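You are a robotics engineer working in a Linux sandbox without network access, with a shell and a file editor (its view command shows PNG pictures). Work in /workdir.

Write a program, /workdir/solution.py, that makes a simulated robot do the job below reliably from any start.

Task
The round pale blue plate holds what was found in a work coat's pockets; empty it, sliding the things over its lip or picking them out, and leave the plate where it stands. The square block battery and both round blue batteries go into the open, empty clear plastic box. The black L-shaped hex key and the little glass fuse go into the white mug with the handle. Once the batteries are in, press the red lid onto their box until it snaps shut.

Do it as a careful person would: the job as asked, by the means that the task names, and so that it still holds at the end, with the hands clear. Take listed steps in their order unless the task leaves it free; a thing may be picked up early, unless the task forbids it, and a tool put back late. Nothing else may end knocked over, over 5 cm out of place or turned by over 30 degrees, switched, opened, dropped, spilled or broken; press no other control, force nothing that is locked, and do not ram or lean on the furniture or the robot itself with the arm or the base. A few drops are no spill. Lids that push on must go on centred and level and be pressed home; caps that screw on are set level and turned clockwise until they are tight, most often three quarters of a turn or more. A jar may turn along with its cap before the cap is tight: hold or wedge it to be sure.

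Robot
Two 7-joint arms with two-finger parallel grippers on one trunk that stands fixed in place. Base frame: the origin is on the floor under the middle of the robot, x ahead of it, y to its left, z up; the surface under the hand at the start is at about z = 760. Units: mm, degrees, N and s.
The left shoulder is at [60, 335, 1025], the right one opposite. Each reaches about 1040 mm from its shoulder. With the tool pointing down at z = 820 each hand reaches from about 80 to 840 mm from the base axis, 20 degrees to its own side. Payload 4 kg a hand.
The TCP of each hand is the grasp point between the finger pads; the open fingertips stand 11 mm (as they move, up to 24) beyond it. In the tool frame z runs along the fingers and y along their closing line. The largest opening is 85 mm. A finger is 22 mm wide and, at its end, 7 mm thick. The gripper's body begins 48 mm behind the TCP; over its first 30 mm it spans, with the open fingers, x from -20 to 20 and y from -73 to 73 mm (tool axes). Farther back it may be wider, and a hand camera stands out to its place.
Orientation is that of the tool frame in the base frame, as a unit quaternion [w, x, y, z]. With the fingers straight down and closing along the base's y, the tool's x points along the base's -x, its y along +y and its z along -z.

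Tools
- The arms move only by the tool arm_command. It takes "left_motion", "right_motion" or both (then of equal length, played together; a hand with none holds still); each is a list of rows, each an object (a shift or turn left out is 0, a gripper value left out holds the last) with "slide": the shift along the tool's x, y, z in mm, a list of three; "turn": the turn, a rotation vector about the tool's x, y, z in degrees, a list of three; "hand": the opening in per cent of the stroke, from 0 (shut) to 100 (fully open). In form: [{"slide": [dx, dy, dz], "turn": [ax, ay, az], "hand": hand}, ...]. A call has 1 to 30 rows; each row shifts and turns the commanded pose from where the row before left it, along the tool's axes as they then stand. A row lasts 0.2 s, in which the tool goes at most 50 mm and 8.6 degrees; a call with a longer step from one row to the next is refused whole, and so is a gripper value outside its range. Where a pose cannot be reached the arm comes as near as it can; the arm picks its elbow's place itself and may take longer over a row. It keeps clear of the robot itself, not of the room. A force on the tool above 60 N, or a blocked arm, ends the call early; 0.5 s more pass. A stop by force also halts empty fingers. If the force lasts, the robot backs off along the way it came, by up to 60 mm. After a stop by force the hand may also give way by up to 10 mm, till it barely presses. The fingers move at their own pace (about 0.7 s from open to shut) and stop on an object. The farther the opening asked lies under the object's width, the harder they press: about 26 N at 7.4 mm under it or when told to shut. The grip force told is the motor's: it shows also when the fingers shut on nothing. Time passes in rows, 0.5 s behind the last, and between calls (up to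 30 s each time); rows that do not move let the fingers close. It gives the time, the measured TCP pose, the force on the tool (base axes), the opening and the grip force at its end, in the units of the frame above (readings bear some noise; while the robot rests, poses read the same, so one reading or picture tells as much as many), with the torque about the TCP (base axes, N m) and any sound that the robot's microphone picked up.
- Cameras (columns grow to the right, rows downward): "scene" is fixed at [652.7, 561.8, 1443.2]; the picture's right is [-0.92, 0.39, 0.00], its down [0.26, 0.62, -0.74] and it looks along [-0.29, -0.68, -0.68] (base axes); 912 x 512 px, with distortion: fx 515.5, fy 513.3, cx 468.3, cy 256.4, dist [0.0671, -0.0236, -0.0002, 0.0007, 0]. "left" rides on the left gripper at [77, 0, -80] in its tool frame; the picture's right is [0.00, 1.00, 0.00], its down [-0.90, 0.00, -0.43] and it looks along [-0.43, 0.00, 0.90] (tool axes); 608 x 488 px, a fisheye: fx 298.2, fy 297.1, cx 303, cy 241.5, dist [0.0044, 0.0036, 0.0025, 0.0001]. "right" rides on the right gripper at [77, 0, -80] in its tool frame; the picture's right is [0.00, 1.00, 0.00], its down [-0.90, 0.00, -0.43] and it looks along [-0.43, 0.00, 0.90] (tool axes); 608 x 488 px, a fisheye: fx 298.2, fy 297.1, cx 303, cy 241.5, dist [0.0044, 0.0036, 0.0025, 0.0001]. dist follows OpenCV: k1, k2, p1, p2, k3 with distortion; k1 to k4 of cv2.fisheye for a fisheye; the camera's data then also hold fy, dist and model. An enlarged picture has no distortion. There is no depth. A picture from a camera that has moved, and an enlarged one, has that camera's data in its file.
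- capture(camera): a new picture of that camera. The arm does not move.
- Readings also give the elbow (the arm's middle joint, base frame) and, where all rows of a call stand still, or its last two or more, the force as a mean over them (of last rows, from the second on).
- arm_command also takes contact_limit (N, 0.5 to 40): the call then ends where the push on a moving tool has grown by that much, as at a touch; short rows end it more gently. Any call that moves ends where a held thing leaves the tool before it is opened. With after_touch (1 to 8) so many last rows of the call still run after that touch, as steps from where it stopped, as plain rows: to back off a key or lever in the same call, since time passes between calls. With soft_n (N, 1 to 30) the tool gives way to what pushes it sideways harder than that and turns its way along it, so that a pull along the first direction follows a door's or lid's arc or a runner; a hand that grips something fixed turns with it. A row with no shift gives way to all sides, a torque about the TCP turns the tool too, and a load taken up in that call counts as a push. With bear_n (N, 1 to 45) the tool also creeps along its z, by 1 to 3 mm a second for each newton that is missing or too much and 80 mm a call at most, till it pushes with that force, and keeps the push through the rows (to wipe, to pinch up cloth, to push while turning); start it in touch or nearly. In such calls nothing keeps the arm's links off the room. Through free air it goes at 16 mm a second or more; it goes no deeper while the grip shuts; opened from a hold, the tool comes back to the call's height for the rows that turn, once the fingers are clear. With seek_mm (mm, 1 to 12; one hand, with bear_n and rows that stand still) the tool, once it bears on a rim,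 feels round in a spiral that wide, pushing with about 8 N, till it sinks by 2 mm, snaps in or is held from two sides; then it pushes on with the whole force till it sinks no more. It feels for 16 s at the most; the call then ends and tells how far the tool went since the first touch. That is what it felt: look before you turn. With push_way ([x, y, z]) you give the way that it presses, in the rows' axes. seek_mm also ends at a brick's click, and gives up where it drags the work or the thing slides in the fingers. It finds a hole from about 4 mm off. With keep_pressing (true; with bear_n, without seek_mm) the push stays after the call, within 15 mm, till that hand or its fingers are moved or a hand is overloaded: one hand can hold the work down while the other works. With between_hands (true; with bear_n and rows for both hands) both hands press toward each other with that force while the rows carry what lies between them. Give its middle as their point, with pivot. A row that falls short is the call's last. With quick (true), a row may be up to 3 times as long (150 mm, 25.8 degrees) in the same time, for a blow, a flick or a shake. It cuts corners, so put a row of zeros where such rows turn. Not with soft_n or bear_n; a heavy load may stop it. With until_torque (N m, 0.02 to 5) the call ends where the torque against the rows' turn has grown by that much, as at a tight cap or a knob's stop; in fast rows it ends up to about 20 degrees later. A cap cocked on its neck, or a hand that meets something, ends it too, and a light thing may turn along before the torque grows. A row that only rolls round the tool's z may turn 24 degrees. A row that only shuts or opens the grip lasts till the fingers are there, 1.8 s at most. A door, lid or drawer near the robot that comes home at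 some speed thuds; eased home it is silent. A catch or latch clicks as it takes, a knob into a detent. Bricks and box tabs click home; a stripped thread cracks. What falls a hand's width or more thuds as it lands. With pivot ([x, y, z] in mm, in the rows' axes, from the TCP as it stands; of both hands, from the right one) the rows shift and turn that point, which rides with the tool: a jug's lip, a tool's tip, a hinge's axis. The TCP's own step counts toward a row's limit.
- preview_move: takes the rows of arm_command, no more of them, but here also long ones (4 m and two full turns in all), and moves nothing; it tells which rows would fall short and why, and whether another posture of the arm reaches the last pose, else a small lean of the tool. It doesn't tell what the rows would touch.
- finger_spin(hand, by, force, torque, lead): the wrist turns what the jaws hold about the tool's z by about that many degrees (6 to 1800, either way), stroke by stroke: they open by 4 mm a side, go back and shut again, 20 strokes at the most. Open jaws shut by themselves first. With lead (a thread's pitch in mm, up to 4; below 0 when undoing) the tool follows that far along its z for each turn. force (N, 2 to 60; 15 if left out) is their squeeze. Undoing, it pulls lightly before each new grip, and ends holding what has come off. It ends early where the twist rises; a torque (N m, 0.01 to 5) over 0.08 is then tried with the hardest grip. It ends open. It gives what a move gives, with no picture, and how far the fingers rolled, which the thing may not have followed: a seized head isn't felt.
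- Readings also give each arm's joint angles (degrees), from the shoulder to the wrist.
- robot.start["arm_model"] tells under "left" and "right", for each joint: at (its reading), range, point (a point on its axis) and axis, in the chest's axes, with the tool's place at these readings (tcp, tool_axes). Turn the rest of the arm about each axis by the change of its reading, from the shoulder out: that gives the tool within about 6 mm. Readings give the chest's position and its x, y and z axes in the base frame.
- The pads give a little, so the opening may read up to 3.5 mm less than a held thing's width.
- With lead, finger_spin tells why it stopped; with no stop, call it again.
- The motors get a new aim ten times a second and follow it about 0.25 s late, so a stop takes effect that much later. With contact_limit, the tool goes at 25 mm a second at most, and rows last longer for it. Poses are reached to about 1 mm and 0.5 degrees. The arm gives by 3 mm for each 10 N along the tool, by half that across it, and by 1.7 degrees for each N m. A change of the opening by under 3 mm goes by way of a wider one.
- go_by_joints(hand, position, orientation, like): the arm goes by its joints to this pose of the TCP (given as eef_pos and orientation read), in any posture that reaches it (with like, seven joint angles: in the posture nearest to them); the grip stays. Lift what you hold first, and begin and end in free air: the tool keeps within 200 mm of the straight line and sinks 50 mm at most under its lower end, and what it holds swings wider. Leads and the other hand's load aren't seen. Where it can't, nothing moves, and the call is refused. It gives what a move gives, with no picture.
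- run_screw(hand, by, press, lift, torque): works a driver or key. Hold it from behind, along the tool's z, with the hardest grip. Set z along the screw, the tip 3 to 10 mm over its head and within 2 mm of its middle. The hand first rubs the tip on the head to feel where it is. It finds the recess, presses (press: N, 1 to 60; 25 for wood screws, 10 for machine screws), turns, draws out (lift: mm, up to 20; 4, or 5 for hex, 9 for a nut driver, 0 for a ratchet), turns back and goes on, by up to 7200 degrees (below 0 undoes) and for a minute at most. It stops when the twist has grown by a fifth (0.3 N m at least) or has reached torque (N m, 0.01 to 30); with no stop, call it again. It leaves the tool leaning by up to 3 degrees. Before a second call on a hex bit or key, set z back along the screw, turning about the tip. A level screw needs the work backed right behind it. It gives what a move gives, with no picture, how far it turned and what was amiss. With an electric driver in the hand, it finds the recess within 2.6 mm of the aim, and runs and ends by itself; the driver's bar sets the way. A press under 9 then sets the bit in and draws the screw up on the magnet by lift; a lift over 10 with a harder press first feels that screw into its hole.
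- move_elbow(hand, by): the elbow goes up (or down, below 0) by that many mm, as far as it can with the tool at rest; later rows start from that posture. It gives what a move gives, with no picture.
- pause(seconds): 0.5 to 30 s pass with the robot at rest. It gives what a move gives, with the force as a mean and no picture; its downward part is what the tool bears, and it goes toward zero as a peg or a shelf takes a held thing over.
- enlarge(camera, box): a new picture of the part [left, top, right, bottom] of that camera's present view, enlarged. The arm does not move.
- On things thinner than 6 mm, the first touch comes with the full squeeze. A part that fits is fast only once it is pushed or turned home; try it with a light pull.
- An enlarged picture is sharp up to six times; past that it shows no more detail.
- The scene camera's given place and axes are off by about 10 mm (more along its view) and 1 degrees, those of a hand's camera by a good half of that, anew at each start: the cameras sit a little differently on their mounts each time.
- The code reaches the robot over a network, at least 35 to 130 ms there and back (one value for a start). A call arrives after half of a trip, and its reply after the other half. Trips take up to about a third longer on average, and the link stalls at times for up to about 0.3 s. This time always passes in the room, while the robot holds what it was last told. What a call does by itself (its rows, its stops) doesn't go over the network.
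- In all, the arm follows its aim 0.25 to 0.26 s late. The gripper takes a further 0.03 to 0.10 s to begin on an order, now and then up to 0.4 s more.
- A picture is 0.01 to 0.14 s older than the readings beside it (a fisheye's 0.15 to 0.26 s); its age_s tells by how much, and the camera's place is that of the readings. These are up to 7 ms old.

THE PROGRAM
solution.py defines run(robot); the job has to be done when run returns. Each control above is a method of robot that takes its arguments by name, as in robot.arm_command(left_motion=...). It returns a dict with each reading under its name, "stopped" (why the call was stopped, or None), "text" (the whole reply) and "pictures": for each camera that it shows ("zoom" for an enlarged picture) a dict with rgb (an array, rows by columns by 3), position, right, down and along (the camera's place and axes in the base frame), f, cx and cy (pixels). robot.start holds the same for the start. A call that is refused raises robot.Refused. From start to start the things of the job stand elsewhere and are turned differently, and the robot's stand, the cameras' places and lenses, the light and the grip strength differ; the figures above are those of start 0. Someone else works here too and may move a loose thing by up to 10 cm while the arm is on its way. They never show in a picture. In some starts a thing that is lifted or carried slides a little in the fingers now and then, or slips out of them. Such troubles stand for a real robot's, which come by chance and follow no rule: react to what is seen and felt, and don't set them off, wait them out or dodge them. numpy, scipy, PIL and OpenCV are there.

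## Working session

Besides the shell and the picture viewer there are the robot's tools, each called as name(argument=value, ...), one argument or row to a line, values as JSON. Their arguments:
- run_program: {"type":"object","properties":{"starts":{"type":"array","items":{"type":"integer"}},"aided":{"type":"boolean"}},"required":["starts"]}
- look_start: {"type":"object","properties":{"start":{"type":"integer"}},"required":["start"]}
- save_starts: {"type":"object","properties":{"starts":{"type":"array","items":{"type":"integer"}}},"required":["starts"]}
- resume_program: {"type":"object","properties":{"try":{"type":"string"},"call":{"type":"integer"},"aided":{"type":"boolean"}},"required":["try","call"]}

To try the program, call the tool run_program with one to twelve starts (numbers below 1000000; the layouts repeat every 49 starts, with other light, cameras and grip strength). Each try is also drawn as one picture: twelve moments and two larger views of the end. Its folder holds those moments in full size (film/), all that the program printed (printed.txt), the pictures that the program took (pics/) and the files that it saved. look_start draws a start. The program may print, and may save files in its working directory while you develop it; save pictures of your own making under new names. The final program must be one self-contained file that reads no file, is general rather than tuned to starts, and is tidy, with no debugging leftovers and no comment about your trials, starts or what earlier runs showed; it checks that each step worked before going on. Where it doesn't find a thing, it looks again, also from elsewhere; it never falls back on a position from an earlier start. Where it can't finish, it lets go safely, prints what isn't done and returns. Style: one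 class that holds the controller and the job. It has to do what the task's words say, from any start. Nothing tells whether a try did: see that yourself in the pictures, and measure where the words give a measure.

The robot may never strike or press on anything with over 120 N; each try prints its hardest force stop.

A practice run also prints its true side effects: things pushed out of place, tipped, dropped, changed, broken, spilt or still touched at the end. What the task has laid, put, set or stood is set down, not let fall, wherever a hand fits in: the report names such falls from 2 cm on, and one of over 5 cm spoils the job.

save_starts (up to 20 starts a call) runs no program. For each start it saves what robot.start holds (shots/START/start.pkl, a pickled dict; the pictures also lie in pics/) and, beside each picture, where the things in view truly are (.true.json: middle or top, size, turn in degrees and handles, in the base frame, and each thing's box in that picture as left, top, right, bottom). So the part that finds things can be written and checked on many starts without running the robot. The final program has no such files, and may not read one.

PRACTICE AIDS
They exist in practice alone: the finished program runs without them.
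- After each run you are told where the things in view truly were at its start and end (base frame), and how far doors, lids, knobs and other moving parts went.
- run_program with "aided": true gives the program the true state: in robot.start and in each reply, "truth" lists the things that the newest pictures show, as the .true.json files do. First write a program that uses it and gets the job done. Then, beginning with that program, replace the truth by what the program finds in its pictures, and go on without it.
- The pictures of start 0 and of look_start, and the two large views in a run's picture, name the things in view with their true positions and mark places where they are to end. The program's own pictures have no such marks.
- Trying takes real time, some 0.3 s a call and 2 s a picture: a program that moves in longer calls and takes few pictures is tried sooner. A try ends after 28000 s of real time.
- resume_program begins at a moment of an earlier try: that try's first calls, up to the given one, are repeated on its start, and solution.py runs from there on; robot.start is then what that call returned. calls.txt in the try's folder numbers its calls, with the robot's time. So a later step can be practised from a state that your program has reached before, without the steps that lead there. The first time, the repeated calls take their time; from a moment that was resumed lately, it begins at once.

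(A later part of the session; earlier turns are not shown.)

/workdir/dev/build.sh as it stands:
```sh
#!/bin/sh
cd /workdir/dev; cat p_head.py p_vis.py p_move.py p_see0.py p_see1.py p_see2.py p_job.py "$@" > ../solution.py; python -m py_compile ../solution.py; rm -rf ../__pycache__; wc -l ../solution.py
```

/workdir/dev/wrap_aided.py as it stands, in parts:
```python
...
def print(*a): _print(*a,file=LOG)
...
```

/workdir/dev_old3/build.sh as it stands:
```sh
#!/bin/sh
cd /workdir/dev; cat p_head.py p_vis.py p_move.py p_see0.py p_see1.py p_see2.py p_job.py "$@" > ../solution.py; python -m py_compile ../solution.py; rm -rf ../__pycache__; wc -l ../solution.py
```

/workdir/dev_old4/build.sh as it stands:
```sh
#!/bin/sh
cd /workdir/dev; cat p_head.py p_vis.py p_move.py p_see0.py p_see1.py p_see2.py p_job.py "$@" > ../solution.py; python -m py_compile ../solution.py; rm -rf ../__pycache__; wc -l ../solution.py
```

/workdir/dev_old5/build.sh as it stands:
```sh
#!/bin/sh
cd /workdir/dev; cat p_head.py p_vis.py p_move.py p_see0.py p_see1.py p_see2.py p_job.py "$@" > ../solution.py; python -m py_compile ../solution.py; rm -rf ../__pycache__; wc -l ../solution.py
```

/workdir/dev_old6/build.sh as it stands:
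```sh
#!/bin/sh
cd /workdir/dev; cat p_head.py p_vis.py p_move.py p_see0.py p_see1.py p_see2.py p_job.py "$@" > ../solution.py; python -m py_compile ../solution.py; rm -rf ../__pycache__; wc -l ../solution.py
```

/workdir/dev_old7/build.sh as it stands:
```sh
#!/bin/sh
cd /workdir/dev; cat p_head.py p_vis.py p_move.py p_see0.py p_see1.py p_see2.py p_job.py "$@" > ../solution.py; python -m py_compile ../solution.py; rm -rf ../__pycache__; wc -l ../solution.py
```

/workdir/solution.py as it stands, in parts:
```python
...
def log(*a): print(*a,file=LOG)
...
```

run_program(
  starts=[6043,7056,7057,7059,7061,7062,7063,7065,7067,7070,7074,7076],
)

```text
start 6043: the program ran to its end; ended at 412 s after 275 calls; force stops 0; side effects: none; picture: runs/051_start6043/film.png
truly, at the start (base frame, mm): block battery middle [379.0, -53.0, 788.0], turned -90.0 degrees; food box middle [455.0, 296.0, 797.0], turned 171.0 degrees; aa battery middle [328.0, 8.0, 771.0], turned -94.0 degrees; aa battery middle [297.0, -32.0, 772.0], turned -88.0 degrees; glass fuse middle [389.0, 17.0, 767.0], turned -90.0 degrees; mug middle [333.0, -325.0, 807.0], turned 27.0 degrees; hex key middle [351.0, -20.0, 767.0], turned 0.0 degrees; lid middle [560.0, -100.0, 778.0], turned -90.0 degrees; kitchen scale tare button middle [484.0, -345.0, 779.0], slid to -0.0 (shut 0.0, open 2.0); plate middle [347.0, -18.0, 774.0], turned -90.0 degrees; kitchen scale middle [570.0, -290.0, 769.0], turned -90.0 degrees; extension lead coupler middle [482.0, 29.0, 768.0], turned -57.0 degrees; brown wire middle [229.0, -81.0, 762.0]; white wire middle [222.0, -88.0, 762.0]; red wire tangle middle [208.0, -82.0, 762.0], turned -89.0 degrees; black extension lead middle [401.0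, 122.0, 765.0]
truly, at the end (base frame, mm): food box middle [456.0, 296.0, 796.0], turned 171.0 degrees; glass fuse middle [312.0, -340.0, 770.0], turned -60.0 degrees; mug middle [333.0, -325.0, 807.0], turned 27.0 degrees; hex key middle [308.0, -341.0, 811.0], turned 76.0 degrees; lid middle [456.0, 296.0, 826.0], turned -9.0 degrees; kitchen scale tare button middle [484.0, -345.0, 779.0], slid to -0.0 (shut 0.0, open 2.0); flex bracket middle [336.0, 388.0, 770.0], turned -90.0 degrees; used cotton swab middle [409.0, 437.0, 765.0], turned -69.0 degrees; silicone repair mat middle [368.0, 428.0, 763.0], turned -90.0 degrees; opened phone middle [307.0, 397.0, 767.0], turned -90.0 degrees; sensor ribbon middle [311.0, 453.0, 775.0]; screen flex cable middle [294.0, 378.0, 770.0], turned -90.0 degrees; board flex cable middle [293.0, 399.0, 770.0], turned -90.0 degrees; syringe middle [423.0, 477.0, 771.0], turned -4.0 degrees; phone battery middle [295.0, 397.0, 768.0], turned -90.0 degrees; syringe plunger middle [424.0, 511.0, 774.0], slid to -0.0 (shut 0.0, open 42.0)
truly, parts that move: kitchen scale tare button slides from 0 (shut) to 2 (open) mm: -0 at the start, -0 to -0 on the way, -0 at the end; tweezer leaf turns from 3 (shut) to 0 (open) degrees: 3.2 at the start, 3.2 to 3.2 on the way, 3.2 at the end; screwdriver swivel cap turns from 0 (shut) to 360 (open) degrees: 0 at the start, 0 to 0 on the way, 0 at the end; syringe plunger slides from 0 (shut) to 42 (open) mm: -0 at the start, -0 to -0 on the way, -0 at the end
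Done.

start 7056: the program ran to its end; ended at 428 s after 282 calls; force stops 0; side effects: none; picture: runs/051_start7056/film.png
truly, at the start (base frame, mm): block battery middle [428.0, -103.0, 788.0], turned -90.0 degrees; food box middle [490.0, 240.0, 797.0], turned -90.0 degrees; aa battery middle [378.0, -44.0, 771.0], turned -94.0 degrees; aa battery middle [347.0, -82.0, 772.0], turned -88.0 degrees; glass fuse middle [439.0, -33.0, 767.0], turned -90.0 degrees; mug middle [318.0, -305.0, 807.0], turned -30.0 degrees; hex key middle [401.0, -70.0, 767.0], turned 0.0 degrees; plate middle [397.0, -68.0, 774.0], turned -90.0 degrees; lid middle [610.0, -150.0, 778.0], turned -90.0 degrees; extension lead coupler middle [532.0, -21.0, 768.0], turned -57.0 degrees; brown wire middle [279.0, -131.0, 762.0]; white wire middle [272.0, -138.0, 762.0]; red wire tangle middle [258.0, -132.0, 762.0], turned -89.0 degrees; extension lead plug middle [573.0, 11.0, 768.0], turned -51.0 degrees; black extension lead middle [451.0, 72.0, 765.0]; thin black cable middle [323.0, 50.0, 763.0]
truly, at the end (base frame, mm): food box middle [491.0, 240.0, 796.0], turned -90.0 degrees; aa battery middle [491.0, 259.0, 777.0], turned 0.0 degrees; aa battery middle [496.0, 231.0, 777.0], turned 1.0 degrees; glass fuse middle [299.0, -306.0, 770.0], turned -107.0 degrees; mug middle [318.0, -305.0, 807.0], turned -30.0 degrees; hex key middle [295.0, -304.0, 810.0], turned 75.0 degrees; lid middle [491.0, 240.0, 826.0], turned -90.0 degrees; sensor ribbon middle [361.0, 403.0, 775.0]; battery bracket middle [389.0, 371.0, 770.0], turned -90.0 degrees; flex bracket middle [386.0, 338.0, 770.0], turned -90.0 degrees; board flex cable middle [343.0, 349.0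, 770.0], turned -90.0 degrees; opened phone middle [357.0, 347.0, 767.0], turned -90.0 degrees; silicone repair mat middle [418.0, 378.0, 763.0], turned -90.0 degrees; phone battery middle [345.0, 347.0, 768.0], turned -90.0 degrees; screen flex cable middle [344.0, 328.0, 770.0], turned -90.0 degrees; used cotton swab middle [459.0, 387.0, 765.0], turned -69.0 degrees
truly, parts that move: kitchen scale tare button slides from 0 (shut) to 2 (open) mm: -0 at the start, -0 to -0 on the way, -0 at the end; tweezer leaf turns from 3 (shut) to 0 (open) degrees: 3.2 at the start, 3.2 to 3.2 on the way, 3.2 at the end; screwdriver swivel cap turns from 0 (shut) to 360 (open) degrees: 0 at the start, 0 to 0 on the way, 0 at the end
Done.

start 7057: the program ran to its end; ended at 446 s after 292 calls; force stops 0; side effects: none; picture: runs/051_start7057/film.png
truly, at the start (base frame, mm): block battery middle [379.0, -53.0, 788.0], turned -90.0 degrees; food box middle [440.0, 290.0, 797.0], turned -90.0 degrees; aa battery middle [328.0, 6.0, 771.0], turned -94.0 degrees; aa battery middle [297.0, -32.0, 772.0], turned -88.0 degrees; glass fuse middle [389.0, 17.0, 767.0], turned -90.0 degrees; mug middle [261.0, -233.0, 807.0], turned 27.0 degrees; hex key middle [351.0, -20.0, 767.0], turned 0.0 degrees; lid middle [560.0, -100.0, 778.0], turned -90.0 degrees; plate middle [347.0, -18.0, 774.0], turned -90.0 degrees; extension lead coupler middle [482.0, 29.0, 768.0], turned -57.0 degrees; kitchen scale tare button middle [484.0, -345.0, 779.0], slid to -0.0 (shut 0.0, open 2.0); kitchen scale middle [570.0, -290.0, 769.0], turned -90.0 degrees; tweezer leaf middle [290.0, 311.0, 767.0], turned to 3.2 degrees (shut 3.0, open 0.0); extension lead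 plug middle [523.0, 61.0, 768.0], turned -51.0 degrees; brown wire middle [229.0, -81.0, 762.0]; bent tweezers middle [295.0, 319.0, 763.0], turned 41.0 degrees
truly, at the end (base frame, mm): food box middle [440.0, 290.0, 796.0], turned -90.0 degrees; mug middle [261.0, -233.0, 807.0], turned 27.0 degrees; hex key middle [235.0, -249.0, 810.0], turned 68.0 degrees; lid middle [440.0, 290.0, 826.0], turned -90.0 degrees; kitchen scale tare button middle [484.0, -345.0, 779.0], slid to -0.0 (shut 0.0, open 2.0); flex bracket middle [336.0, 388.0, 770.0], turned -90.0 degrees; used cotton swab middle [409.0, 437.0, 765.0], turned -69.0 degrees; silicone repair mat middle [368.0, 428.0, 763.0], turned -90.0 degrees; opened phone middle [307.0, 397.0, 767.0], turned -90.0 degrees; sensor ribbon middle [311.0, 453.0, 775.0]; screen flex cable middle [294.0, 378.0, 770.0], turned -90.0 degrees; board flex cable middle [293.0, 399.0, 770.0], turned -90.0 degrees; syringe middle [423.0, 477.0, 771.0], turned -4.0 degrees; phone battery middle [295.0, 397.0, 768.0], turned -90.0 degrees; syringe plunger middle [424.0, 511.0, 774.0], slid to -0.0 (shut 0.0, open 42.0); used cotton swab middle [370.0, 498.0, 765.0], turned 147.0 degrees
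truly, parts that move: kitchen scale tare button slides from 0 (shut) to 2 (open) mm: -0 at the start, -0 to -0 on the way, -0 at the end; tweezer leaf turns from 3 (shut) to 0 (open) degrees: 3.2 at the start, 3.2 to 3.2 on the way, 3.2 at the end; screwdriver swivel cap turns from 0 (shut) to 360 (open) degrees: 0 at the start, 0 to 0 on the way, 0 at the end; syringe plunger slides from 0 (shut) to 42 (open) mm: -0 at the start, -0 to -0 on the way, -0 at the end
Done.

start 7059: the program ran to its end; ended at 490 s after 319 calls; force stops 0; side effects: none; picture: runs/051_start7059/film.png
truly, at the start (base frame, mm): block battery middle [379.0, -53.0, 788.0], turned -90.0 degrees; food box middle [440.0, 290.0, 797.0], turned -90.0 degrees; aa battery middle [328.0, 6.0, 771.0], turned -94.0 degrees; aa battery middle [297.0, -32.0, 772.0], turned -88.0 degrees; glass fuse middle [389.0, 17.0, 767.0], turned -90.0 degrees; mug middle [254.0, -290.0, 807.0], turned 112.0 degrees; hex key middle [351.0, -20.0, 767.0], turned 0.0 degrees; spudger middle [564.0, 362.0, 762.0], turned -81.0 degrees; flex bracket middle [336.0, 388.0, 770.0], turned -90.0 degrees; used cotton swab middle [409.0, 437.0, 765.0], turned -69.0 degrees; clean cotton swab middle [623.0, 273.0, 762.0], turned -4.0 degrees; clean cotton swab middle [627.0, 256.0, 762.0], turned -7.0 degrees; black extension lead middle [401.0, 122.0, 765.0]; tweezer leaf middle [290.0, 311.0, 767.0], turned to 3.2 degrees (shut 3.0, open 0.0); clean cotton swab middle [630.0, 241.0, 762.0], turned -10.0 degrees; silicone repair mat middle [368.0, 428.0, 763.0], turned -90.0 degrees
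truly, at the end (base frame, mm): food box middle [440.0, 290.0, 796.0], turned -90.0 degrees; aa battery middle [444.0, 310.0, 777.0], turned 0.0 degrees; aa battery middle [442.0, 272.0, 777.0], turned 0.0 degrees; glass fuse middle [253.0, -311.0, 770.0], turned 176.0 degrees; mug middle [254.0, -291.0, 807.0], turned 113.0 degrees; hex key middle [250.0, -317.0, 811.0], turned 71.0 degrees; lid middle [440.0, 290.0, 826.0], turned -90.0 degrees; kitchen scale tare button middle [484.0, -345.0, 779.0], slid to -0.0 (shut 0.0, open 2.0); flex bracket middle [336.0, 388.0, 770.0], turned -90.0 degrees; battery bracket middle [339.0, 421.0, 770.0], turned -90.0 degrees; used cotton swab middle [409.0, 437.0, 765.0], turned -69.0 degrees; silicone repair mat middle [368.0, 428.0, 763.0], turned -90.0 degrees; opened phone middle [307.0, 397.0, 767.0], turned -90.0 degrees; sensor ribbon middle [311.0, 453.0, 775.0]; screen flex cable middle [294.0, 378.0, 770.0], turned -90.0 degrees; board flex cable middle [293.0, 399.0, 770.0], turned -90.0 degrees
truly, parts that move: tweezer leaf turns from 3 (shut) to 0 (open) degrees: 3.2 at the start, 3.2 to 3.2 on the way, 3.2 at the end; kitchen scale tare button slides from 0 (shut) to 2 (open) mm: -0 at the start, -0 to -0 on the way, -0 at the end; screwdriver swivel cap turns from 0 (shut) to 360 (open) degrees: 0 at the start, 0 to 0 on the way, 0 at the end
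Done.

start 7061: the program ran to its end; ended at 394 s after 265 calls; force stops 0; side effects: none; picture: runs/051_start7061/film.png
truly, at the start (base frame, mm): block battery middle [379.0, -53.0, 788.0], turned -90.0 degrees; food box middle [440.0, 290.0, 797.0], turned -90.0 degrees; aa battery middle [328.0, 6.0, 771.0], turned -94.0 degrees; aa battery middle [297.0, -32.0, 772.0], turned -88.0 degrees; glass fuse middle [389.0, 17.0, 767.0], turned -90.0 degrees; mug middle [339.0, -288.0, 807.0], turned 142.0 degrees; hex key middle [351.0, -20.0, 767.0], turned 0.0 degrees; black extension lead middle [401.0, 122.0, 765.0]; plate middle [347.0, -18.0, 774.0], turned -90.0 degrees; extension lead plug middle [523.0, 61.0, 768.0], turned -51.0 degrees; extension lead coupler middle [482.0, 29.0, 768.0], turned -57.0 degrees; alcohol dispenser middle [640.0, 140.0, 801.0], turned -90.0 degrees; thin black cable middle [273.0, 100.0, 763.0]; old toothbrush middle [248.0, 251.0, 771.0], turned -79.0 degrees; brown wire middle [229.0, -81.0, 762.0]; tweezer leaf middle [290.0, 311.0, 767.0], turned to 3.2 degrees (shut 3.0, open 0.0)
truly, at the end (base frame, mm): food box middle [440.0, 290.0, 796.0], turned -90.0 degrees; glass fuse middle [349.0, -314.0, 770.0], turned -86.0 degrees; mug middle [339.0, -288.0, 807.0], turned 142.0 degrees; hex key middle [341.0, -304.0, 809.0], turned 65.0 degrees; lid middle [440.0, 290.0, 826.0], turned -90.0 degrees; kitchen scale tare button middle [484.0, -345.0, 779.0], slid to -0.0 (shut 0.0, open 2.0); flex bracket middle [336.0, 388.0, 770.0], turned -90.0 degrees; used cotton swab middle [409.0, 437.0, 765.0], turned -69.0 degrees; silicone repair mat middle [368.0, 428.0, 763.0], turned -90.0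 degrees; opened phone middle [307.0, 397.0, 767.0], turned -90.0 degrees; sensor ribbon middle [311.0, 453.0, 775.0]; screen flex cable middle [294.0, 378.0, 770.0], turned -90.0 degrees; board flex cable middle [293.0, 399.0, 770.0], turned -90.0 degrees; syringe middle [423.0, 477.0, 771.0], turned -4.0 degrees; phone battery middle [295.0, 397.0, 768.0], turned -90.0 degrees; syringe plunger middle [424.0, 511.0, 774.0], slid to -0.0 (shut 0.0, open 42.0)
truly, parts that move: tweezer leaf turns from 3 (shut) to 0 (open) degrees: 3.2 at the start, 3.2 to 3.2 on the way, 3.2 at the end; kitchen scale tare button slides from 0 (shut) to 2 (open) mm: -0 at the start, -0 to -0 on the way, -0 at the end; screwdriver swivel cap turns from 0 (shut) to 360 (open) degrees: 0 at the start, 0 to 0 on the way, 0 at the end; syringe plunger slides from 0 (shut) to 42 (open) mm: -0 at the start, -0 to -0 on the way, -0 at the end
Done.

start 7062: the program ran to its end; ended at 407 s after 270 calls; force stops 0; side effects: none; picture: runs/051_start7062/film.png
truly, at the start (base frame, mm): block battery middle [379.0, -53.0, 788.0], turned -90.0 degrees; food box middle [440.0, 290.0, 797.0], turned -90.0 degrees; aa battery middle [328.0, 6.0, 771.0], turned -94.0 degrees; aa battery middle [297.0, -32.0, 772.0], turned -88.0 degrees; glass fuse middle [389.0, 17.0, 767.0], turned -90.0 degrees; mug middle [361.0, -274.0, 807.0], turned 33.0 degrees; hex key middle [351.0, -20.0, 767.0], turned 0.0 degrees; lid middle [560.0, -100.0, 778.0], turned -90.0 degrees; plate middle [347.0, -18.0, 774.0], turned -90.0 degrees; extension lead coupler middle [482.0, 29.0, 768.0], turned -57.0 degrees; black extension lead middle [401.0, 122.0, 765.0]; kitchen scale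 middle [570.0, -290.0, 769.0], turned -90.0 degrees; extension lead plug middle [523.0, 61.0, 768.0], turned -51.0 degrees; kitchen scale tare button middle [484.0, -345.0, 779.0], slid to -0.0 (shut 0.0, open 2.0); precision screwdriver middle [227.0, 184.0, 772.0], turned 10.0 degrees; thin black cable middle [273.0, 100.0, 763.0]
truly, at the end (base frame, mm): food box middle [440.0, 290.0, 796.0], turned -90.0 degrees; aa battery middle [442.0, 311.0, 777.0], turned 0.0 degrees; aa battery middle [442.0, 274.0, 777.0], turned 0.0 degrees; glass fuse middle [337.0, -291.0, 770.0], turned -76.0 degrees; mug middle [361.0, -274.0, 807.0], turned 33.0 degrees; hex key middle [336.0, -292.0, 810.0], turned 67.0 degrees; lid middle [440.0, 290.0, 826.0], turned -90.0 degrees; kitchen scale tare button middle [484.0, -345.0, 779.0], slid to -0.0 (shut 0.0, open 2.0); flex bracket middle [336.0, 388.0, 770.0], turned -90.0 degrees; battery bracket middle [339.0, 421.0, 770.0], turned -90.0 degrees; silicone repair mat middle [368.0, 428.0, 763.0], turned -90.0 degrees; opened phone middle [307.0, 397.0, 767.0], turned -90.0 degrees; sensor ribbon middle [311.0, 453.0, 775.0]; screen flex cable middle [294.0, 378.0, 770.0], turned -90.0 degrees; board flex cable middle [293.0, 399.0, 770.0], turned -90.0 degrees; phone battery middle [295.0, 397.0, 768.0], turned -90.0 degrees
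truly, parts that move: kitchen scale tare button slides from 0 (shut) to 2 (open) mm: -0 at the start, -0 to -0 on the way, -0 at the end; tweezer leaf turns from 3 (shut) to 0 (open) degrees: 3.2 at the start, 3.2 to 3.2 on the way, 3.2 at the end; screwdriver swivel cap turns from 0 (shut) to 360 (open) degrees: 0 at the start, 0 to 0 on the way, 0 at the end
Done.

start 7063: the program ran to its end; ended at 413 s after 280 calls; force stops 0; side effects: none; picture: runs/051_start7063/film.png
truly, at the start (base frame, mm): block battery middle [379.0, -53.0, 788.0], turned -90.0 degrees; food box middle [440.0, 290.0, 797.0], turned -90.0 degrees; aa battery middle [328.0, 6.0, 771.0], turned -94.0 degrees; aa battery middle [297.0, -32.0, 772.0], turned -88.0 degrees; glass fuse middle [389.0, 17.0, 767.0], turned -90.0 degrees; mug middle [355.0, -308.0, 807.0], turned -60.0 degrees; hex key middle [351.0, -20.0, 767.0], turned 0.0 degrees; lid middle [560.0, -100.0, 778.0], turned -90.0 degrees; black extension lead middle [401.0, 122.0, 765.0]; plate middle [347.0, -18.0, 774.0], turned -90.0 degrees; kitchen scale tare button middle [484.0, -345.0, 779.0], slid to -0.0 (shut 0.0, open 2.0); kitchen scale middle [570.0, -290.0, 769.0], turned -90.0 degrees; tweezer leaf middle [290.0, 311.0, 767.0], turned to 3.2 degrees (shut 3.0, open 0.0); old toothbrush middle [248.0, 251.0, 771.0], turned -79.0 degrees; extension lead coupler middle [482.0, 29.0, 768.0], turned -57.0 degrees; bent tweezers middle [295.0, 319.0, 763.0], turned 41.0 degrees
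truly, at the end (base frame, mm): food box middle [440.0, 289.0, 796.0], turned -90.0 degrees; glass fuse middle [350.0, -292.0, 770.0], turned -36.0 degrees; mug middle [355.0, -308.0, 807.0], turned -60.0 degrees; hex key middle [341.0, -294.0, 810.0], turned 75.0 degrees; lid middle [440.0, 289.0, 827.0], turned -90.0 degrees; kitchen scale tare button middle [484.0, -345.0, 779.0], slid to -0.0 (shut 0.0, open 2.0); flex bracket middle [336.0, 388.0, 770.0], turned -90.0 degrees; battery bracket middle [339.0, 421.0, 770.0], turned -90.0 degrees; used cotton swab middle [409.0, 437.0, 765.0], turned -69.0 degrees; silicone repair mat middle [368.0, 428.0, 763.0], turned -90.0 degrees; opened phone middle [307.0, 397.0, 767.0], turned -90.0 degrees; sensor ribbon middle [311.0, 453.0, 775.0]; screen flex cable middle [294.0, 378.0, 770.0], turned -90.0 degrees; board flex cable middle [293.0, 399.0, 770.0], turned -90.0 degrees; phone battery middle [295.0, 397.0, 768.0], turned -90.0 degrees; used cotton swab middle [370.0, 498.0, 765.0], turned 147.0 degrees
truly, parts that move: kitchen scale tare button slides from 0 (shut) to 2 (open) mm: -0 at the start, -0 to -0 on the way, -0 at the end; tweezer leaf turns from 3 (shut) to 0 (open) degrees: 3.2 at the start, 3.2 to 3.2 on the way, 3.2 at the end; screwdriver swivel cap turns from 0 (shut) to 360 (open) degrees: 0 at the start, 0 to 0 on the way, 0 at the end
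Done.

start 7065: the program ran to its end; ended at 428 s after 277 calls; force stops 0; side effects: none; picture: runs/051_start7065/film.png
truly, at the start (base frame, mm): block battery middle [379.0, -53.0, 788.0], turned -90.0 degrees; food box middle [440.0, 290.0, 797.0], turned -90.0 degrees; aa battery middle [328.0, 6.0, 771.0], turned -94.0 degrees; aa battery middle [297.0, -32.0, 772.0], turned -88.0 degrees; glass fuse middle [389.0, 17.0, 767.0], turned -90.0 degrees; mug middle [360.0, -251.0, 807.0], turned -173.0 degrees; hex key middle [351.0, -20.0, 767.0], turned 0.0 degrees; lid middle [560.0, -100.0, 778.0], turned -90.0 degrees; plate middle [347.0, -18.0, 774.0], turned -90.0 degrees; extension lead coupler middle [482.0, 29.0, 768.0], turned -57.0 degrees; extension lead plug middle [523.0, 61.0, 768.0], turned -51.0 degrees; kitchen scale middle [570.0, -290.0, 769.0], turned -90.0 degrees; black extension lead middle [401.0, 122.0, 765.0]; precision screwdriver middle [227.0, 184.0, 772.0], turned 10.0 degrees; brown wire middle [229.0, -81.0, 762.0]; kitchen scale tare button middle [484.0, -345.0, 779.0], slid to -0.0 (shut 0.0, open 2.0)
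truly, at the end (base frame, mm): glass fuse middle [373.0, -259.0, 770.0], turned -94.0 degrees; mug middle [360.0, -251.0, 807.0], turned -173.0 degrees; hex key middle [367.0, -257.0, 810.0], turned 70.0 degrees; lid middle [440.0, 290.0, 826.0], turned -90.0 degrees; kitchen scale tare button middle [484.0, -345.0, 779.0], slid to -0.0 (shut 0.0, open 2.0); flex bracket middle [336.0, 388.0, 770.0], turned -90.0 degrees; battery bracket middle [339.0, 421.0, 770.0], turned -90.0 degrees; used cotton swab middle [409.0, 437.0, 765.0], turned -69.0 degrees; silicone repair mat middle [368.0, 428.0, 763.0], turned -90.0 degrees; opened phone middle [307.0, 397.0, 767.0], turned -90.0 degrees; sensor ribbon middle [311.0, 453.0, 775.0]; screen flex cable middle [294.0, 378.0, 770.0], turned -90.0 degrees; board flex cable middle [293.0, 399.0, 770.0], turned -90.0 degrees; phone battery middle [295.0, 397.0, 768.0], turned -90.0 degrees; used cotton swab middle [370.0, 498.0, 765.0], turned 147.0 degrees; tweezer leaf middle [290.0, 311.0, 767.0], turned to 3.2 degrees (shut 3.0, open 0.0)
truly, parts that move: kitchen scale tare button slides from 0 (shut) to 2 (open) mm: -0 at the start, -0 to -0 on the way, -0 at the end; tweezer leaf turns from 3 (shut) to 0 (open) degrees: 3.2 at the start, 3.2 to 3.2 on the way, 3.2 at the end; screwdriver swivel cap turns from 0 (shut) to 360 (open) degrees: 0 at the start, 0 to 0 on the way, 0 at the end
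Done.

start 7067: the program ran to its end; ended at 414 s after 277 calls; force stops 0; side effects: none; picture: runs/051_start7067/film.png
truly, at the start (base frame, mm): block battery middle [379.0, -3.0, 788.0], turned -90.0 degrees; food box middle [440.0, 340.0, 797.0], turned -90.0 degrees; aa battery middle [328.0, 56.0, 771.0], turned -94.0 degrees; aa battery middle [297.0, 18.0, 772.0], turned -88.0 degrees; glass fuse middle [389.0, 67.0, 767.0], turned -90.0 degrees; mug middle [329.0, -307.0, 807.0], turned 86.0 degrees; hex key middle [351.0, 30.0, 767.0], turned 0.0 degrees; plate middle [347.0, 32.0, 774.0], turned -90.0 degrees; black extension lead middle [401.0, 172.0, 765.0]; old toothbrush middle [248.0, 301.0, 771.0], turned -79.0 degrees; tweezer leaf middle [290.0, 361.0, 767.0], turned to 3.2 degrees (shut 3.0, open 0.0); bent tweezers middle [295.0, 369.0, 763.0], turned 41.0 degrees; precision screwdriver middle [227.0, 234.0, 772.0], turned 10.0 degrees; brown wire middle [229.0, -31.0, 762.0]; white wire middle [222.0, -38.0, 762.0]; lid middle [560.0, -50.0, 778.0], turned -90.0 degrees
truly, at the end (base frame, mm): food box middle [441.0, 340.0, 796.0], turned -90.0 degrees; aa battery middle [443.0, 314.0, 777.0], turned 0.0 degrees; glass fuse middle [327.0, -336.0, 770.0], turned -89.0 degrees; mug middle [329.0, -307.0, 807.0], turned 86.0 degrees; hex key middle [321.0, -333.0, 811.0], turned 75.0 degrees; lid middle [440.0, 339.0, 827.0], turned -91.0 degrees; flex bracket middle [336.0, 438.0, 770.0], turned -90.0 degrees; kitchen scale tare button middle [484.0, -295.0, 779.0], slid to -0.0 (shut 0.0, open 2.0); screen flex cable middle [294.0, 428.0, 770.0], turned -90.0 degrees; opened phone middle [307.0, 447.0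, 767.0], turned -90.0 degrees; tweezer leaf middle [290.0, 361.0, 767.0], turned to 3.2 degrees (shut 3.0, open 0.0); used cotton swab middle [409.0, 487.0, 765.0], turned -69.0 degrees; silicone repair mat middle [368.0, 478.0, 763.0], turned -90.0 degrees; bent tweezers middle [295.0, 369.0, 763.0], turned 41.0 degrees; board flex cable middle [293.0, 449.0, 770.0], turned -90.0 degrees; phone battery middle [295.0, 447.0, 768.0], turned -90.0 degrees
truly, parts that move: tweezer leaf turns from 3 (shut) to 0 (open) degrees: 3.2 at the start, 3.2 to 3.2 on the way, 3.2 at the end; kitchen scale tare button slides from 0 (shut) to 2 (open) mm: -0 at the start, -0 to -0 on the way, -0 at the end; screwdriver swivel cap turns from 0 (shut) to 360 (open) degrees: 0 at the start, 0 to 0 on the way, 0 at the end; syringe plunger slides from 0 (shut) to 42 (open) mm: -0 at the start, -0 to -0 on the way, -0 at the end
Done.

start 7070: the program ran to its end; ended at 419 s after 273 calls; force stops 0; side effects: none; picture: runs/051_start7070/film.png
truly, at the start (base frame, mm): block battery middle [378.0, -103.0, 788.0], turned -90.0 degrees; food box middle [440.0, 240.0, 797.0], turned -90.0 degrees; aa battery middle [328.0, -44.0, 771.0], turned -94.0 degrees; aa battery middle [297.0, -82.0, 772.0], turned -88.0 degrees; glass fuse middle [389.0, -33.0, 767.0], turned -90.0 degrees; mug middle [264.0, -320.0, 807.0], turned 8.0 degrees; hex key middle [351.0, -70.0, 767.0], turned 0.0 degrees; black extension lead middle [401.0, 72.0, 765.0]; tweezer leaf middle [290.0, 261.0, 767.0], turned to 3.2 degrees (shut 3.0, open 0.0); bent tweezers middle [295.0, 269.0, 763.0], turned 41.0 degrees; old toothbrush middle [248.0, 201.0, 771.0], turned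 -79.0 degrees; flex bracket middle [336.0, 338.0, 770.0], turned -90.0 degrees; cross bit middle [224.0, 192.0, 775.0], turned 10.0 degrees; screen flex cable middle [294.0, 328.0, 770.0], turned -90.0 degrees; lid middle [560.0, -150.0, 778.0], turned -90.0 degrees; extension lead plug middle [523.0, 11.0, 768.0], turned -51.0 degrees
truly, at the end (base frame, mm): food box middle [440.0, 240.0, 796.0], turned -90.0 degrees; aa battery middle [443.0, 260.0, 777.0], turned 0.0 degrees; aa battery middle [443.0, 215.0, 777.0], turned 0.0 degrees; glass fuse middle [237.0, -325.0, 770.0], turned 161.0 degrees; mug middle [264.0, -320.0, 807.0], turned 8.0 degrees; hex key middle [231.0, -326.0, 811.0], turned 45.0 degrees; lid middle [440.0, 240.0, 826.0], turned -90.0 degrees; kitchen scale tare button middle [484.0, -395.0, 779.0], slid to -0.0 (shut 0.0, open 2.0); used cotton swab middle [409.0, 387.0, 765.0], turned -69.0 degrees; syringe middle [423.0, 427.0, 771.0], turned -4.0 degrees; syringe plunger middle [424.0, 461.0, 774.0], slid to -0.0 (shut 0.0, open 42.0); silicone repair mat middle [368.0, 378.0, 763.0], turned -90.0 degrees; sensor ribbon middle [311.0, 403.0, 775.0]; flex bracket middle [336.0, 338.0, 770.0], turned -90.0 degrees; used cotton swab middle [370.0, 448.0, 765.0], turned 147.0 degrees; opened phone middle [307.0, 347.0, 767.0], turned -90.0 degrees
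truly, parts that move: tweezer leaf turns from 3 (shut) to 0 (open) degrees: 3.2 at the start, 3.2 to 3.2 on the way, 3.2 at the end; screwdriver swivel cap turns from 0 (shut) to 360 (open) degrees: 0 at the start, 0 to 0 on the way, 0 at the end; kitchen scale tare button slides from 0 (shut) to 2 (open) mm: -0 at the start, -0 to -0 on the way, -0 at the end; syringe plunger slides from 0 (shut) to 42 (open) mm: -0 at the start, -0 to -0 on the way, -0 at the end
Done.

start 7074: the program ran to its end; ended at 416 s after 277 calls; force stops 0; side effects: none; picture: runs/051_start7074/film.png
truly, at the start (base frame, mm): block battery middle [379.0, -53.0, 788.0], turned -90.0 degrees; food box middle [440.0, 290.0, 797.0], turned -90.0 degrees; aa battery middle [328.0, 6.0, 771.0], turned -94.0 degrees; aa battery middle [297.0, -32.0, 772.0], turned -88.0 degrees; glass fuse middle [389.0, 17.0, 767.0], turned -90.0 degrees; mug middle [274.0, -284.0, 807.0], turned 86.0 degrees; hex key middle [351.0, -20.0, 767.0], turned 0.0 degrees; black extension lead middle [401.0, 122.0, 765.0]; tweezer leaf middle [290.0, 311.0, 767.0], turned to 3.2 degrees (shut 3.0, open 0.0); old toothbrush middle [248.0, 251.0, 771.0], turned -79.0 degrees; bent tweezers middle [295.0, 319.0, 763.0], turned 41.0 degrees; cross bit middle [224.0, 242.0, 775.0], turned 10.0 degrees; plate middle [347.0, -18.0, 774.0], turned -90.0 degrees; flex bracket middle [336.0, 388.0, 770.0], turned -90.0 degrees; precision screwdriver middle [227.0, 184.0, 772.0], turned 10.0 degrees; screen flex cable middle [294.0, 378.0, 770.0], turned -90.0 degrees
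truly, at the end (base frame, mm): food box middle [441.0, 290.0, 796.0], turned -89.0 degrees; mug middle [274.0, -284.0, 807.0], turned 86.0 degrees; hex key middle [268.0, -304.0, 808.0], turned 76.0 degrees; lid middle [441.0, 290.0, 827.0], turned -89.0 degrees; kitchen scale tare button middle [484.0, -345.0, 779.0], slid to -0.0 (shut 0.0, open 2.0); flex bracket middle [336.0, 388.0, 770.0], turned -90.0 degrees; battery bracket middle [339.0, 421.0, 770.0], turned -90.0 degrees; used cotton swab middle [409.0, 437.0, 765.0], turned -69.0 degrees; silicone repair mat middle [368.0, 428.0, 763.0], turned -90.0 degrees; opened phone middle [307.0, 397.0, 767.0], turned -90.0 degrees; sensor ribbon middle [311.0, 453.0, 775.0]; screen flex cable middle [294.0, 378.0, 770.0], turned -90.0 degrees; board flex cable middle [293.0, 399.0, 770.0], turned -90.0 degrees; syringe middle [423.0, 477.0, 771.0], turned -4.0 degrees; phone battery middle [295.0, 397.0, 768.0], turned -90.0 degrees; syringe plunger middle [424.0, 511.0, 774.0], slid to -0.0 (shut 0.0, open 42.0)
truly, parts that move: tweezer leaf turns from 3 (shut) to 0 (open) degrees: 3.2 at the start, 3.2 to 3.2 on the way, 3.2 at the end; kitchen scale tare button slides from 0 (shut) to 2 (open) mm: -0 at the start, -0 to -0 on the way, -0 at the end; screwdriver swivel cap turns from 0 (shut) to 360 (open) degrees: 0 at the start, 0 to 0 on the way, 0 at the end; syringe plunger slides from 0 (shut) to 42 (open) mm: -0 at the start, -0 to -0 on the way, -0 at the end
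Done.

start 7076: the program ran to its end; ended at 437 s after 281 calls; force stops 0; side effects: none; picture: runs/051_start7076/film.png
truly, at the start (base frame, mm): block battery middle [379.0, -53.0, 788.0], turned -90.0 degrees; food box middle [465.0, 287.0, 797.0], turned 91.0 degrees; aa battery middle [328.0, 8.0, 771.0], turned -94.0 degrees; aa battery middle [297.0, -32.0, 772.0], turned -88.0 degrees; glass fuse middle [389.0, 17.0, 767.0], turned -90.0 degrees; mug middle [384.0, -290.0, 807.0], turned 98.0 degrees; hex key middle [351.0, -20.0, 767.0], turned 0.0 degrees; spudger middle [564.0, 362.0, 762.0], turned -81.0 degrees; flex bracket middle [336.0, 388.0, 770.0], turned -90.0 degrees; used cotton swab middle [409.0, 437.0, 765.0], turned -69.0 degrees; clean cotton swab middle [623.0, 273.0, 762.0], turned -4.0 degrees; tweezer leaf middle [290.0, 311.0, 767.0], turned to 3.2 degrees (shut 3.0, open 0.0); clean cotton swab middle [627.0, 256.0, 762.0], turned -7.0 degrees; black extension lead middle [401.0, 122.0, 765.0]; silicone repair mat middle [368.0, 428.0, 763.0], turned -90.0 degrees; bent tweezers middle [295.0, 319.0, 763.0], turned 41.0 degrees
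truly, at the end (base frame, mm): food box middle [465.0, 287.0, 796.0], turned 91.0 degrees; glass fuse middle [386.0, -320.0, 770.0], turned -93.0 degrees; mug middle [384.0, -290.0, 807.0], turned 98.0 degrees; hex key middle [380.0, -317.0, 811.0], turned 73.0 degrees; lid middle [466.0, 288.0, 827.0], turned -89.0 degrees; kitchen scale tare button middle [484.0, -345.0, 779.0], slid to -0.0 (shut 0.0, open 2.0); flex bracket middle [336.0, 388.0, 770.0], turned -90.0 degrees; used cotton swab middle [409.0, 437.0, 765.0], turned -69.0 degrees; silicone repair mat middle [368.0, 428.0, 763.0], turned -90.0 degrees; opened phone middle [307.0, 397.0, 767.0], turned -90.0 degrees; sensor ribbon middle [311.0, 453.0, 775.0]; screen flex cable middle [294.0, 378.0, 770.0], turned -90.0 degrees; board flex cable middle [293.0, 399.0, 770.0], turned -90.0 degrees; syringe middle [423.0, 477.0, 771.0], turned -4.0 degrees; phone battery middle [295.0, 397.0, 768.0], turned -90.0 degrees; syringe plunger middle [424.0, 511.0, 774.0], slid to -0.0 (shut 0.0, open 42.0)
truly, parts that move: tweezer leaf turns from 3 (shut) to 0 (open) degrees: 3.2 at the start, 3.2 to 3.2 on the way, 3.2 at the end; kitchen scale tare button slides from 0 (shut) to 2 (open) mm: -0 at the start, -0 to -0 on the way, -0 at the end; screwdriver swivel cap turns from 0 (shut) to 360 (open) degrees: 0 at the start, 0 to 0 on the way, 0 at the end; syringe plunger slides from 0 (shut) to 42 (open) mm: -0 at the start, -0 to -0 on the way, -0 at the end
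Done.
```

```bash
cd /workdir; dev/build.sh; grep '^!' runs/051_*/log.txt | sed 's/runs.051_start//; s/.log.txt//' | cut -c1-170; echo; grep -c . runs/051_*/printed.txt | head -3; grep -h 'arrived block' runs/051_start6043/log.txt; for r in runs/05[01]_*; do grep -h 'arrived \(fuse\|key\) True' $r/log.txt | sed 's/.*int64(//; s/).*//' | tr '\n' ' '; echo -n '| '; done; echo; grep -h 'update.*moved' runs/05[01]_*/log.txt | grep -v lid | sed 's/.*moved //' | sort -n | tail -3
```

```text
1342 ../solution.py
7057:! lost fuse [389.8   7.6 810.5] 1.8 ['take', 'take']
7057:! pick False
7059:! lost key [318.9 -37.1 800.9] 0.3 ['take', 'take']
7059:! pick False
7059:! lost lid [517.7 -99.1 808.8] 0.0 ['take', 'take']
7059:! pick_lid False

runs/051_start6043/printed.txt:1
runs/051_start7056/printed.txt:1
runs/051_start7057/printed.txt:1
# arrived block True {'box': 1656, 'mug': 0.0}
178 454 | 168 400 | 163 612 | 209 472 | 211 484 | 207 437 | 312 611 | 107 452 | 207 467 | 186 365 | 156 419 | 148 395 | 157 497 | 205 449 | 165 512 | 230 563 | 150 480 | 155 513 | 348 626 | 142 464 | 209 575 | 165 439 | 201 535 | 230 596 | 
1.6 
1.6 
2.3 
```

```bash
cd /workdir; grep -c 'arrived_l' runs/051_start6043/log.txt; python - <<'E'
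import glob,re,numpy as np
num=lambda s:np.array([float(x) for x in s.split()])
L=[];T={}
for f in glob.glob('runs/04[2-9]*/log.txt')+glob.glob('runs/05*/log.txt'):
    t=open(f).read()
    m=re.search(r'site lid \d+ \[(.*?)\] \[(.*?)\]',t)
    if m: L.append(num(m[2])-num(m[1]))
    for k in('block','fuse','key'):
        m=re.search(r'locate %s \d+ \d+ \[(.*?)\]'%k,t)
        if m: T.setdefault(k,[]).append(num(m[1]))
print('lid',len(L),np.min(L,0).round(),np.max(L,0).round())
for k,v in T.items(): print(k,len(v),np.min(v,0),np.max(v,0))
E
awk 'length>120{print FILENAME": "FNR}' solution.py; python -m pyflakes solution.py 2>/dev/null; python - <<'E'
import ast,re
s=open('/workdir/solution.py').read(); t=ast.parse(s)
names={n.name for n in ast.walk(t) if isinstance(n,(ast.FunctionDef,ast.ClassDef))}|{x.id for n in t.body if isinstance(n,ast.Assign) for y in n.targets for x in ast.walk(y) if isinstance(x,ast.Name)}
print('unused',[n for n in names if len(re.findall(r'\b%s\b'%n,s))<2])
print([l.strip() for l in s.splitlines() if re.search(r'open\(|pickle|print\(|truth|sleep|#',l)])
E
```

```text
4
lid 62 [210. -85.  23.] [214. -81.  29.]
block 82 [ 30.7 -35.6  28.3] [ 32.  -34.6  28.3]
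fuse 82 [39.7 33.   7.4] [42.4 38.   7.4]
key 82 [  2.  -18.    6.8] [  9.  -12.4   6.8]
unused ['__init__']
["CLEAR = TABLE + 155             # the TCP's height on its ways over the bench", 'TIP = 24.0                      # from the TCP to the ends of nearly shut fingers', "FINGER = 11.0                   # half of a finger's width", 'MAST = 150.0                    # how far the wrist stays from the mast between the arms', "EASY_YAW = 115.0                # the middle of the left wrist's range; the right one's is the opposite", '# Shapes of the things; heights count from what they stand on.', "PROP = SimpleNamespace(bend=52.0, slope=22.0, grip=22.0)    # the key as it lies over the plate's lip", 'SURE = 0.6                      # share of an outline that has to lie on edges', '# The ways in which a battery can lie: its kind, its size and the outline of its blue part.', '# ------------------------------------------------------------------ arms', '# --------------------------------------------------------------- cameras', '# ---------------------------------------------------------- small things', "if kind == 'key':       # a free end that lies over the plate's lip does not show in the maps", '# --------------------------------------------------------------- picking', 'thing = before      # found here twice, so it has not gone but is hidden from this side', '# --------------------------------------------------------------- placing', 'grasp.place = grasp.place - PROP.bend * heading(grasp.angles[0])    # if put back, it goes into the plate', '# ------------------------------------------------------------------- lid', '# ------------------------------------------------------------------- job', "print('The plate could not be found.')", "print(f'The {kind} could not be found.')",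 "print('The job broke off:', error)", "print('Not done: ' + '; '.join(to_do.values()) if to_do else 'Done.')"]
```

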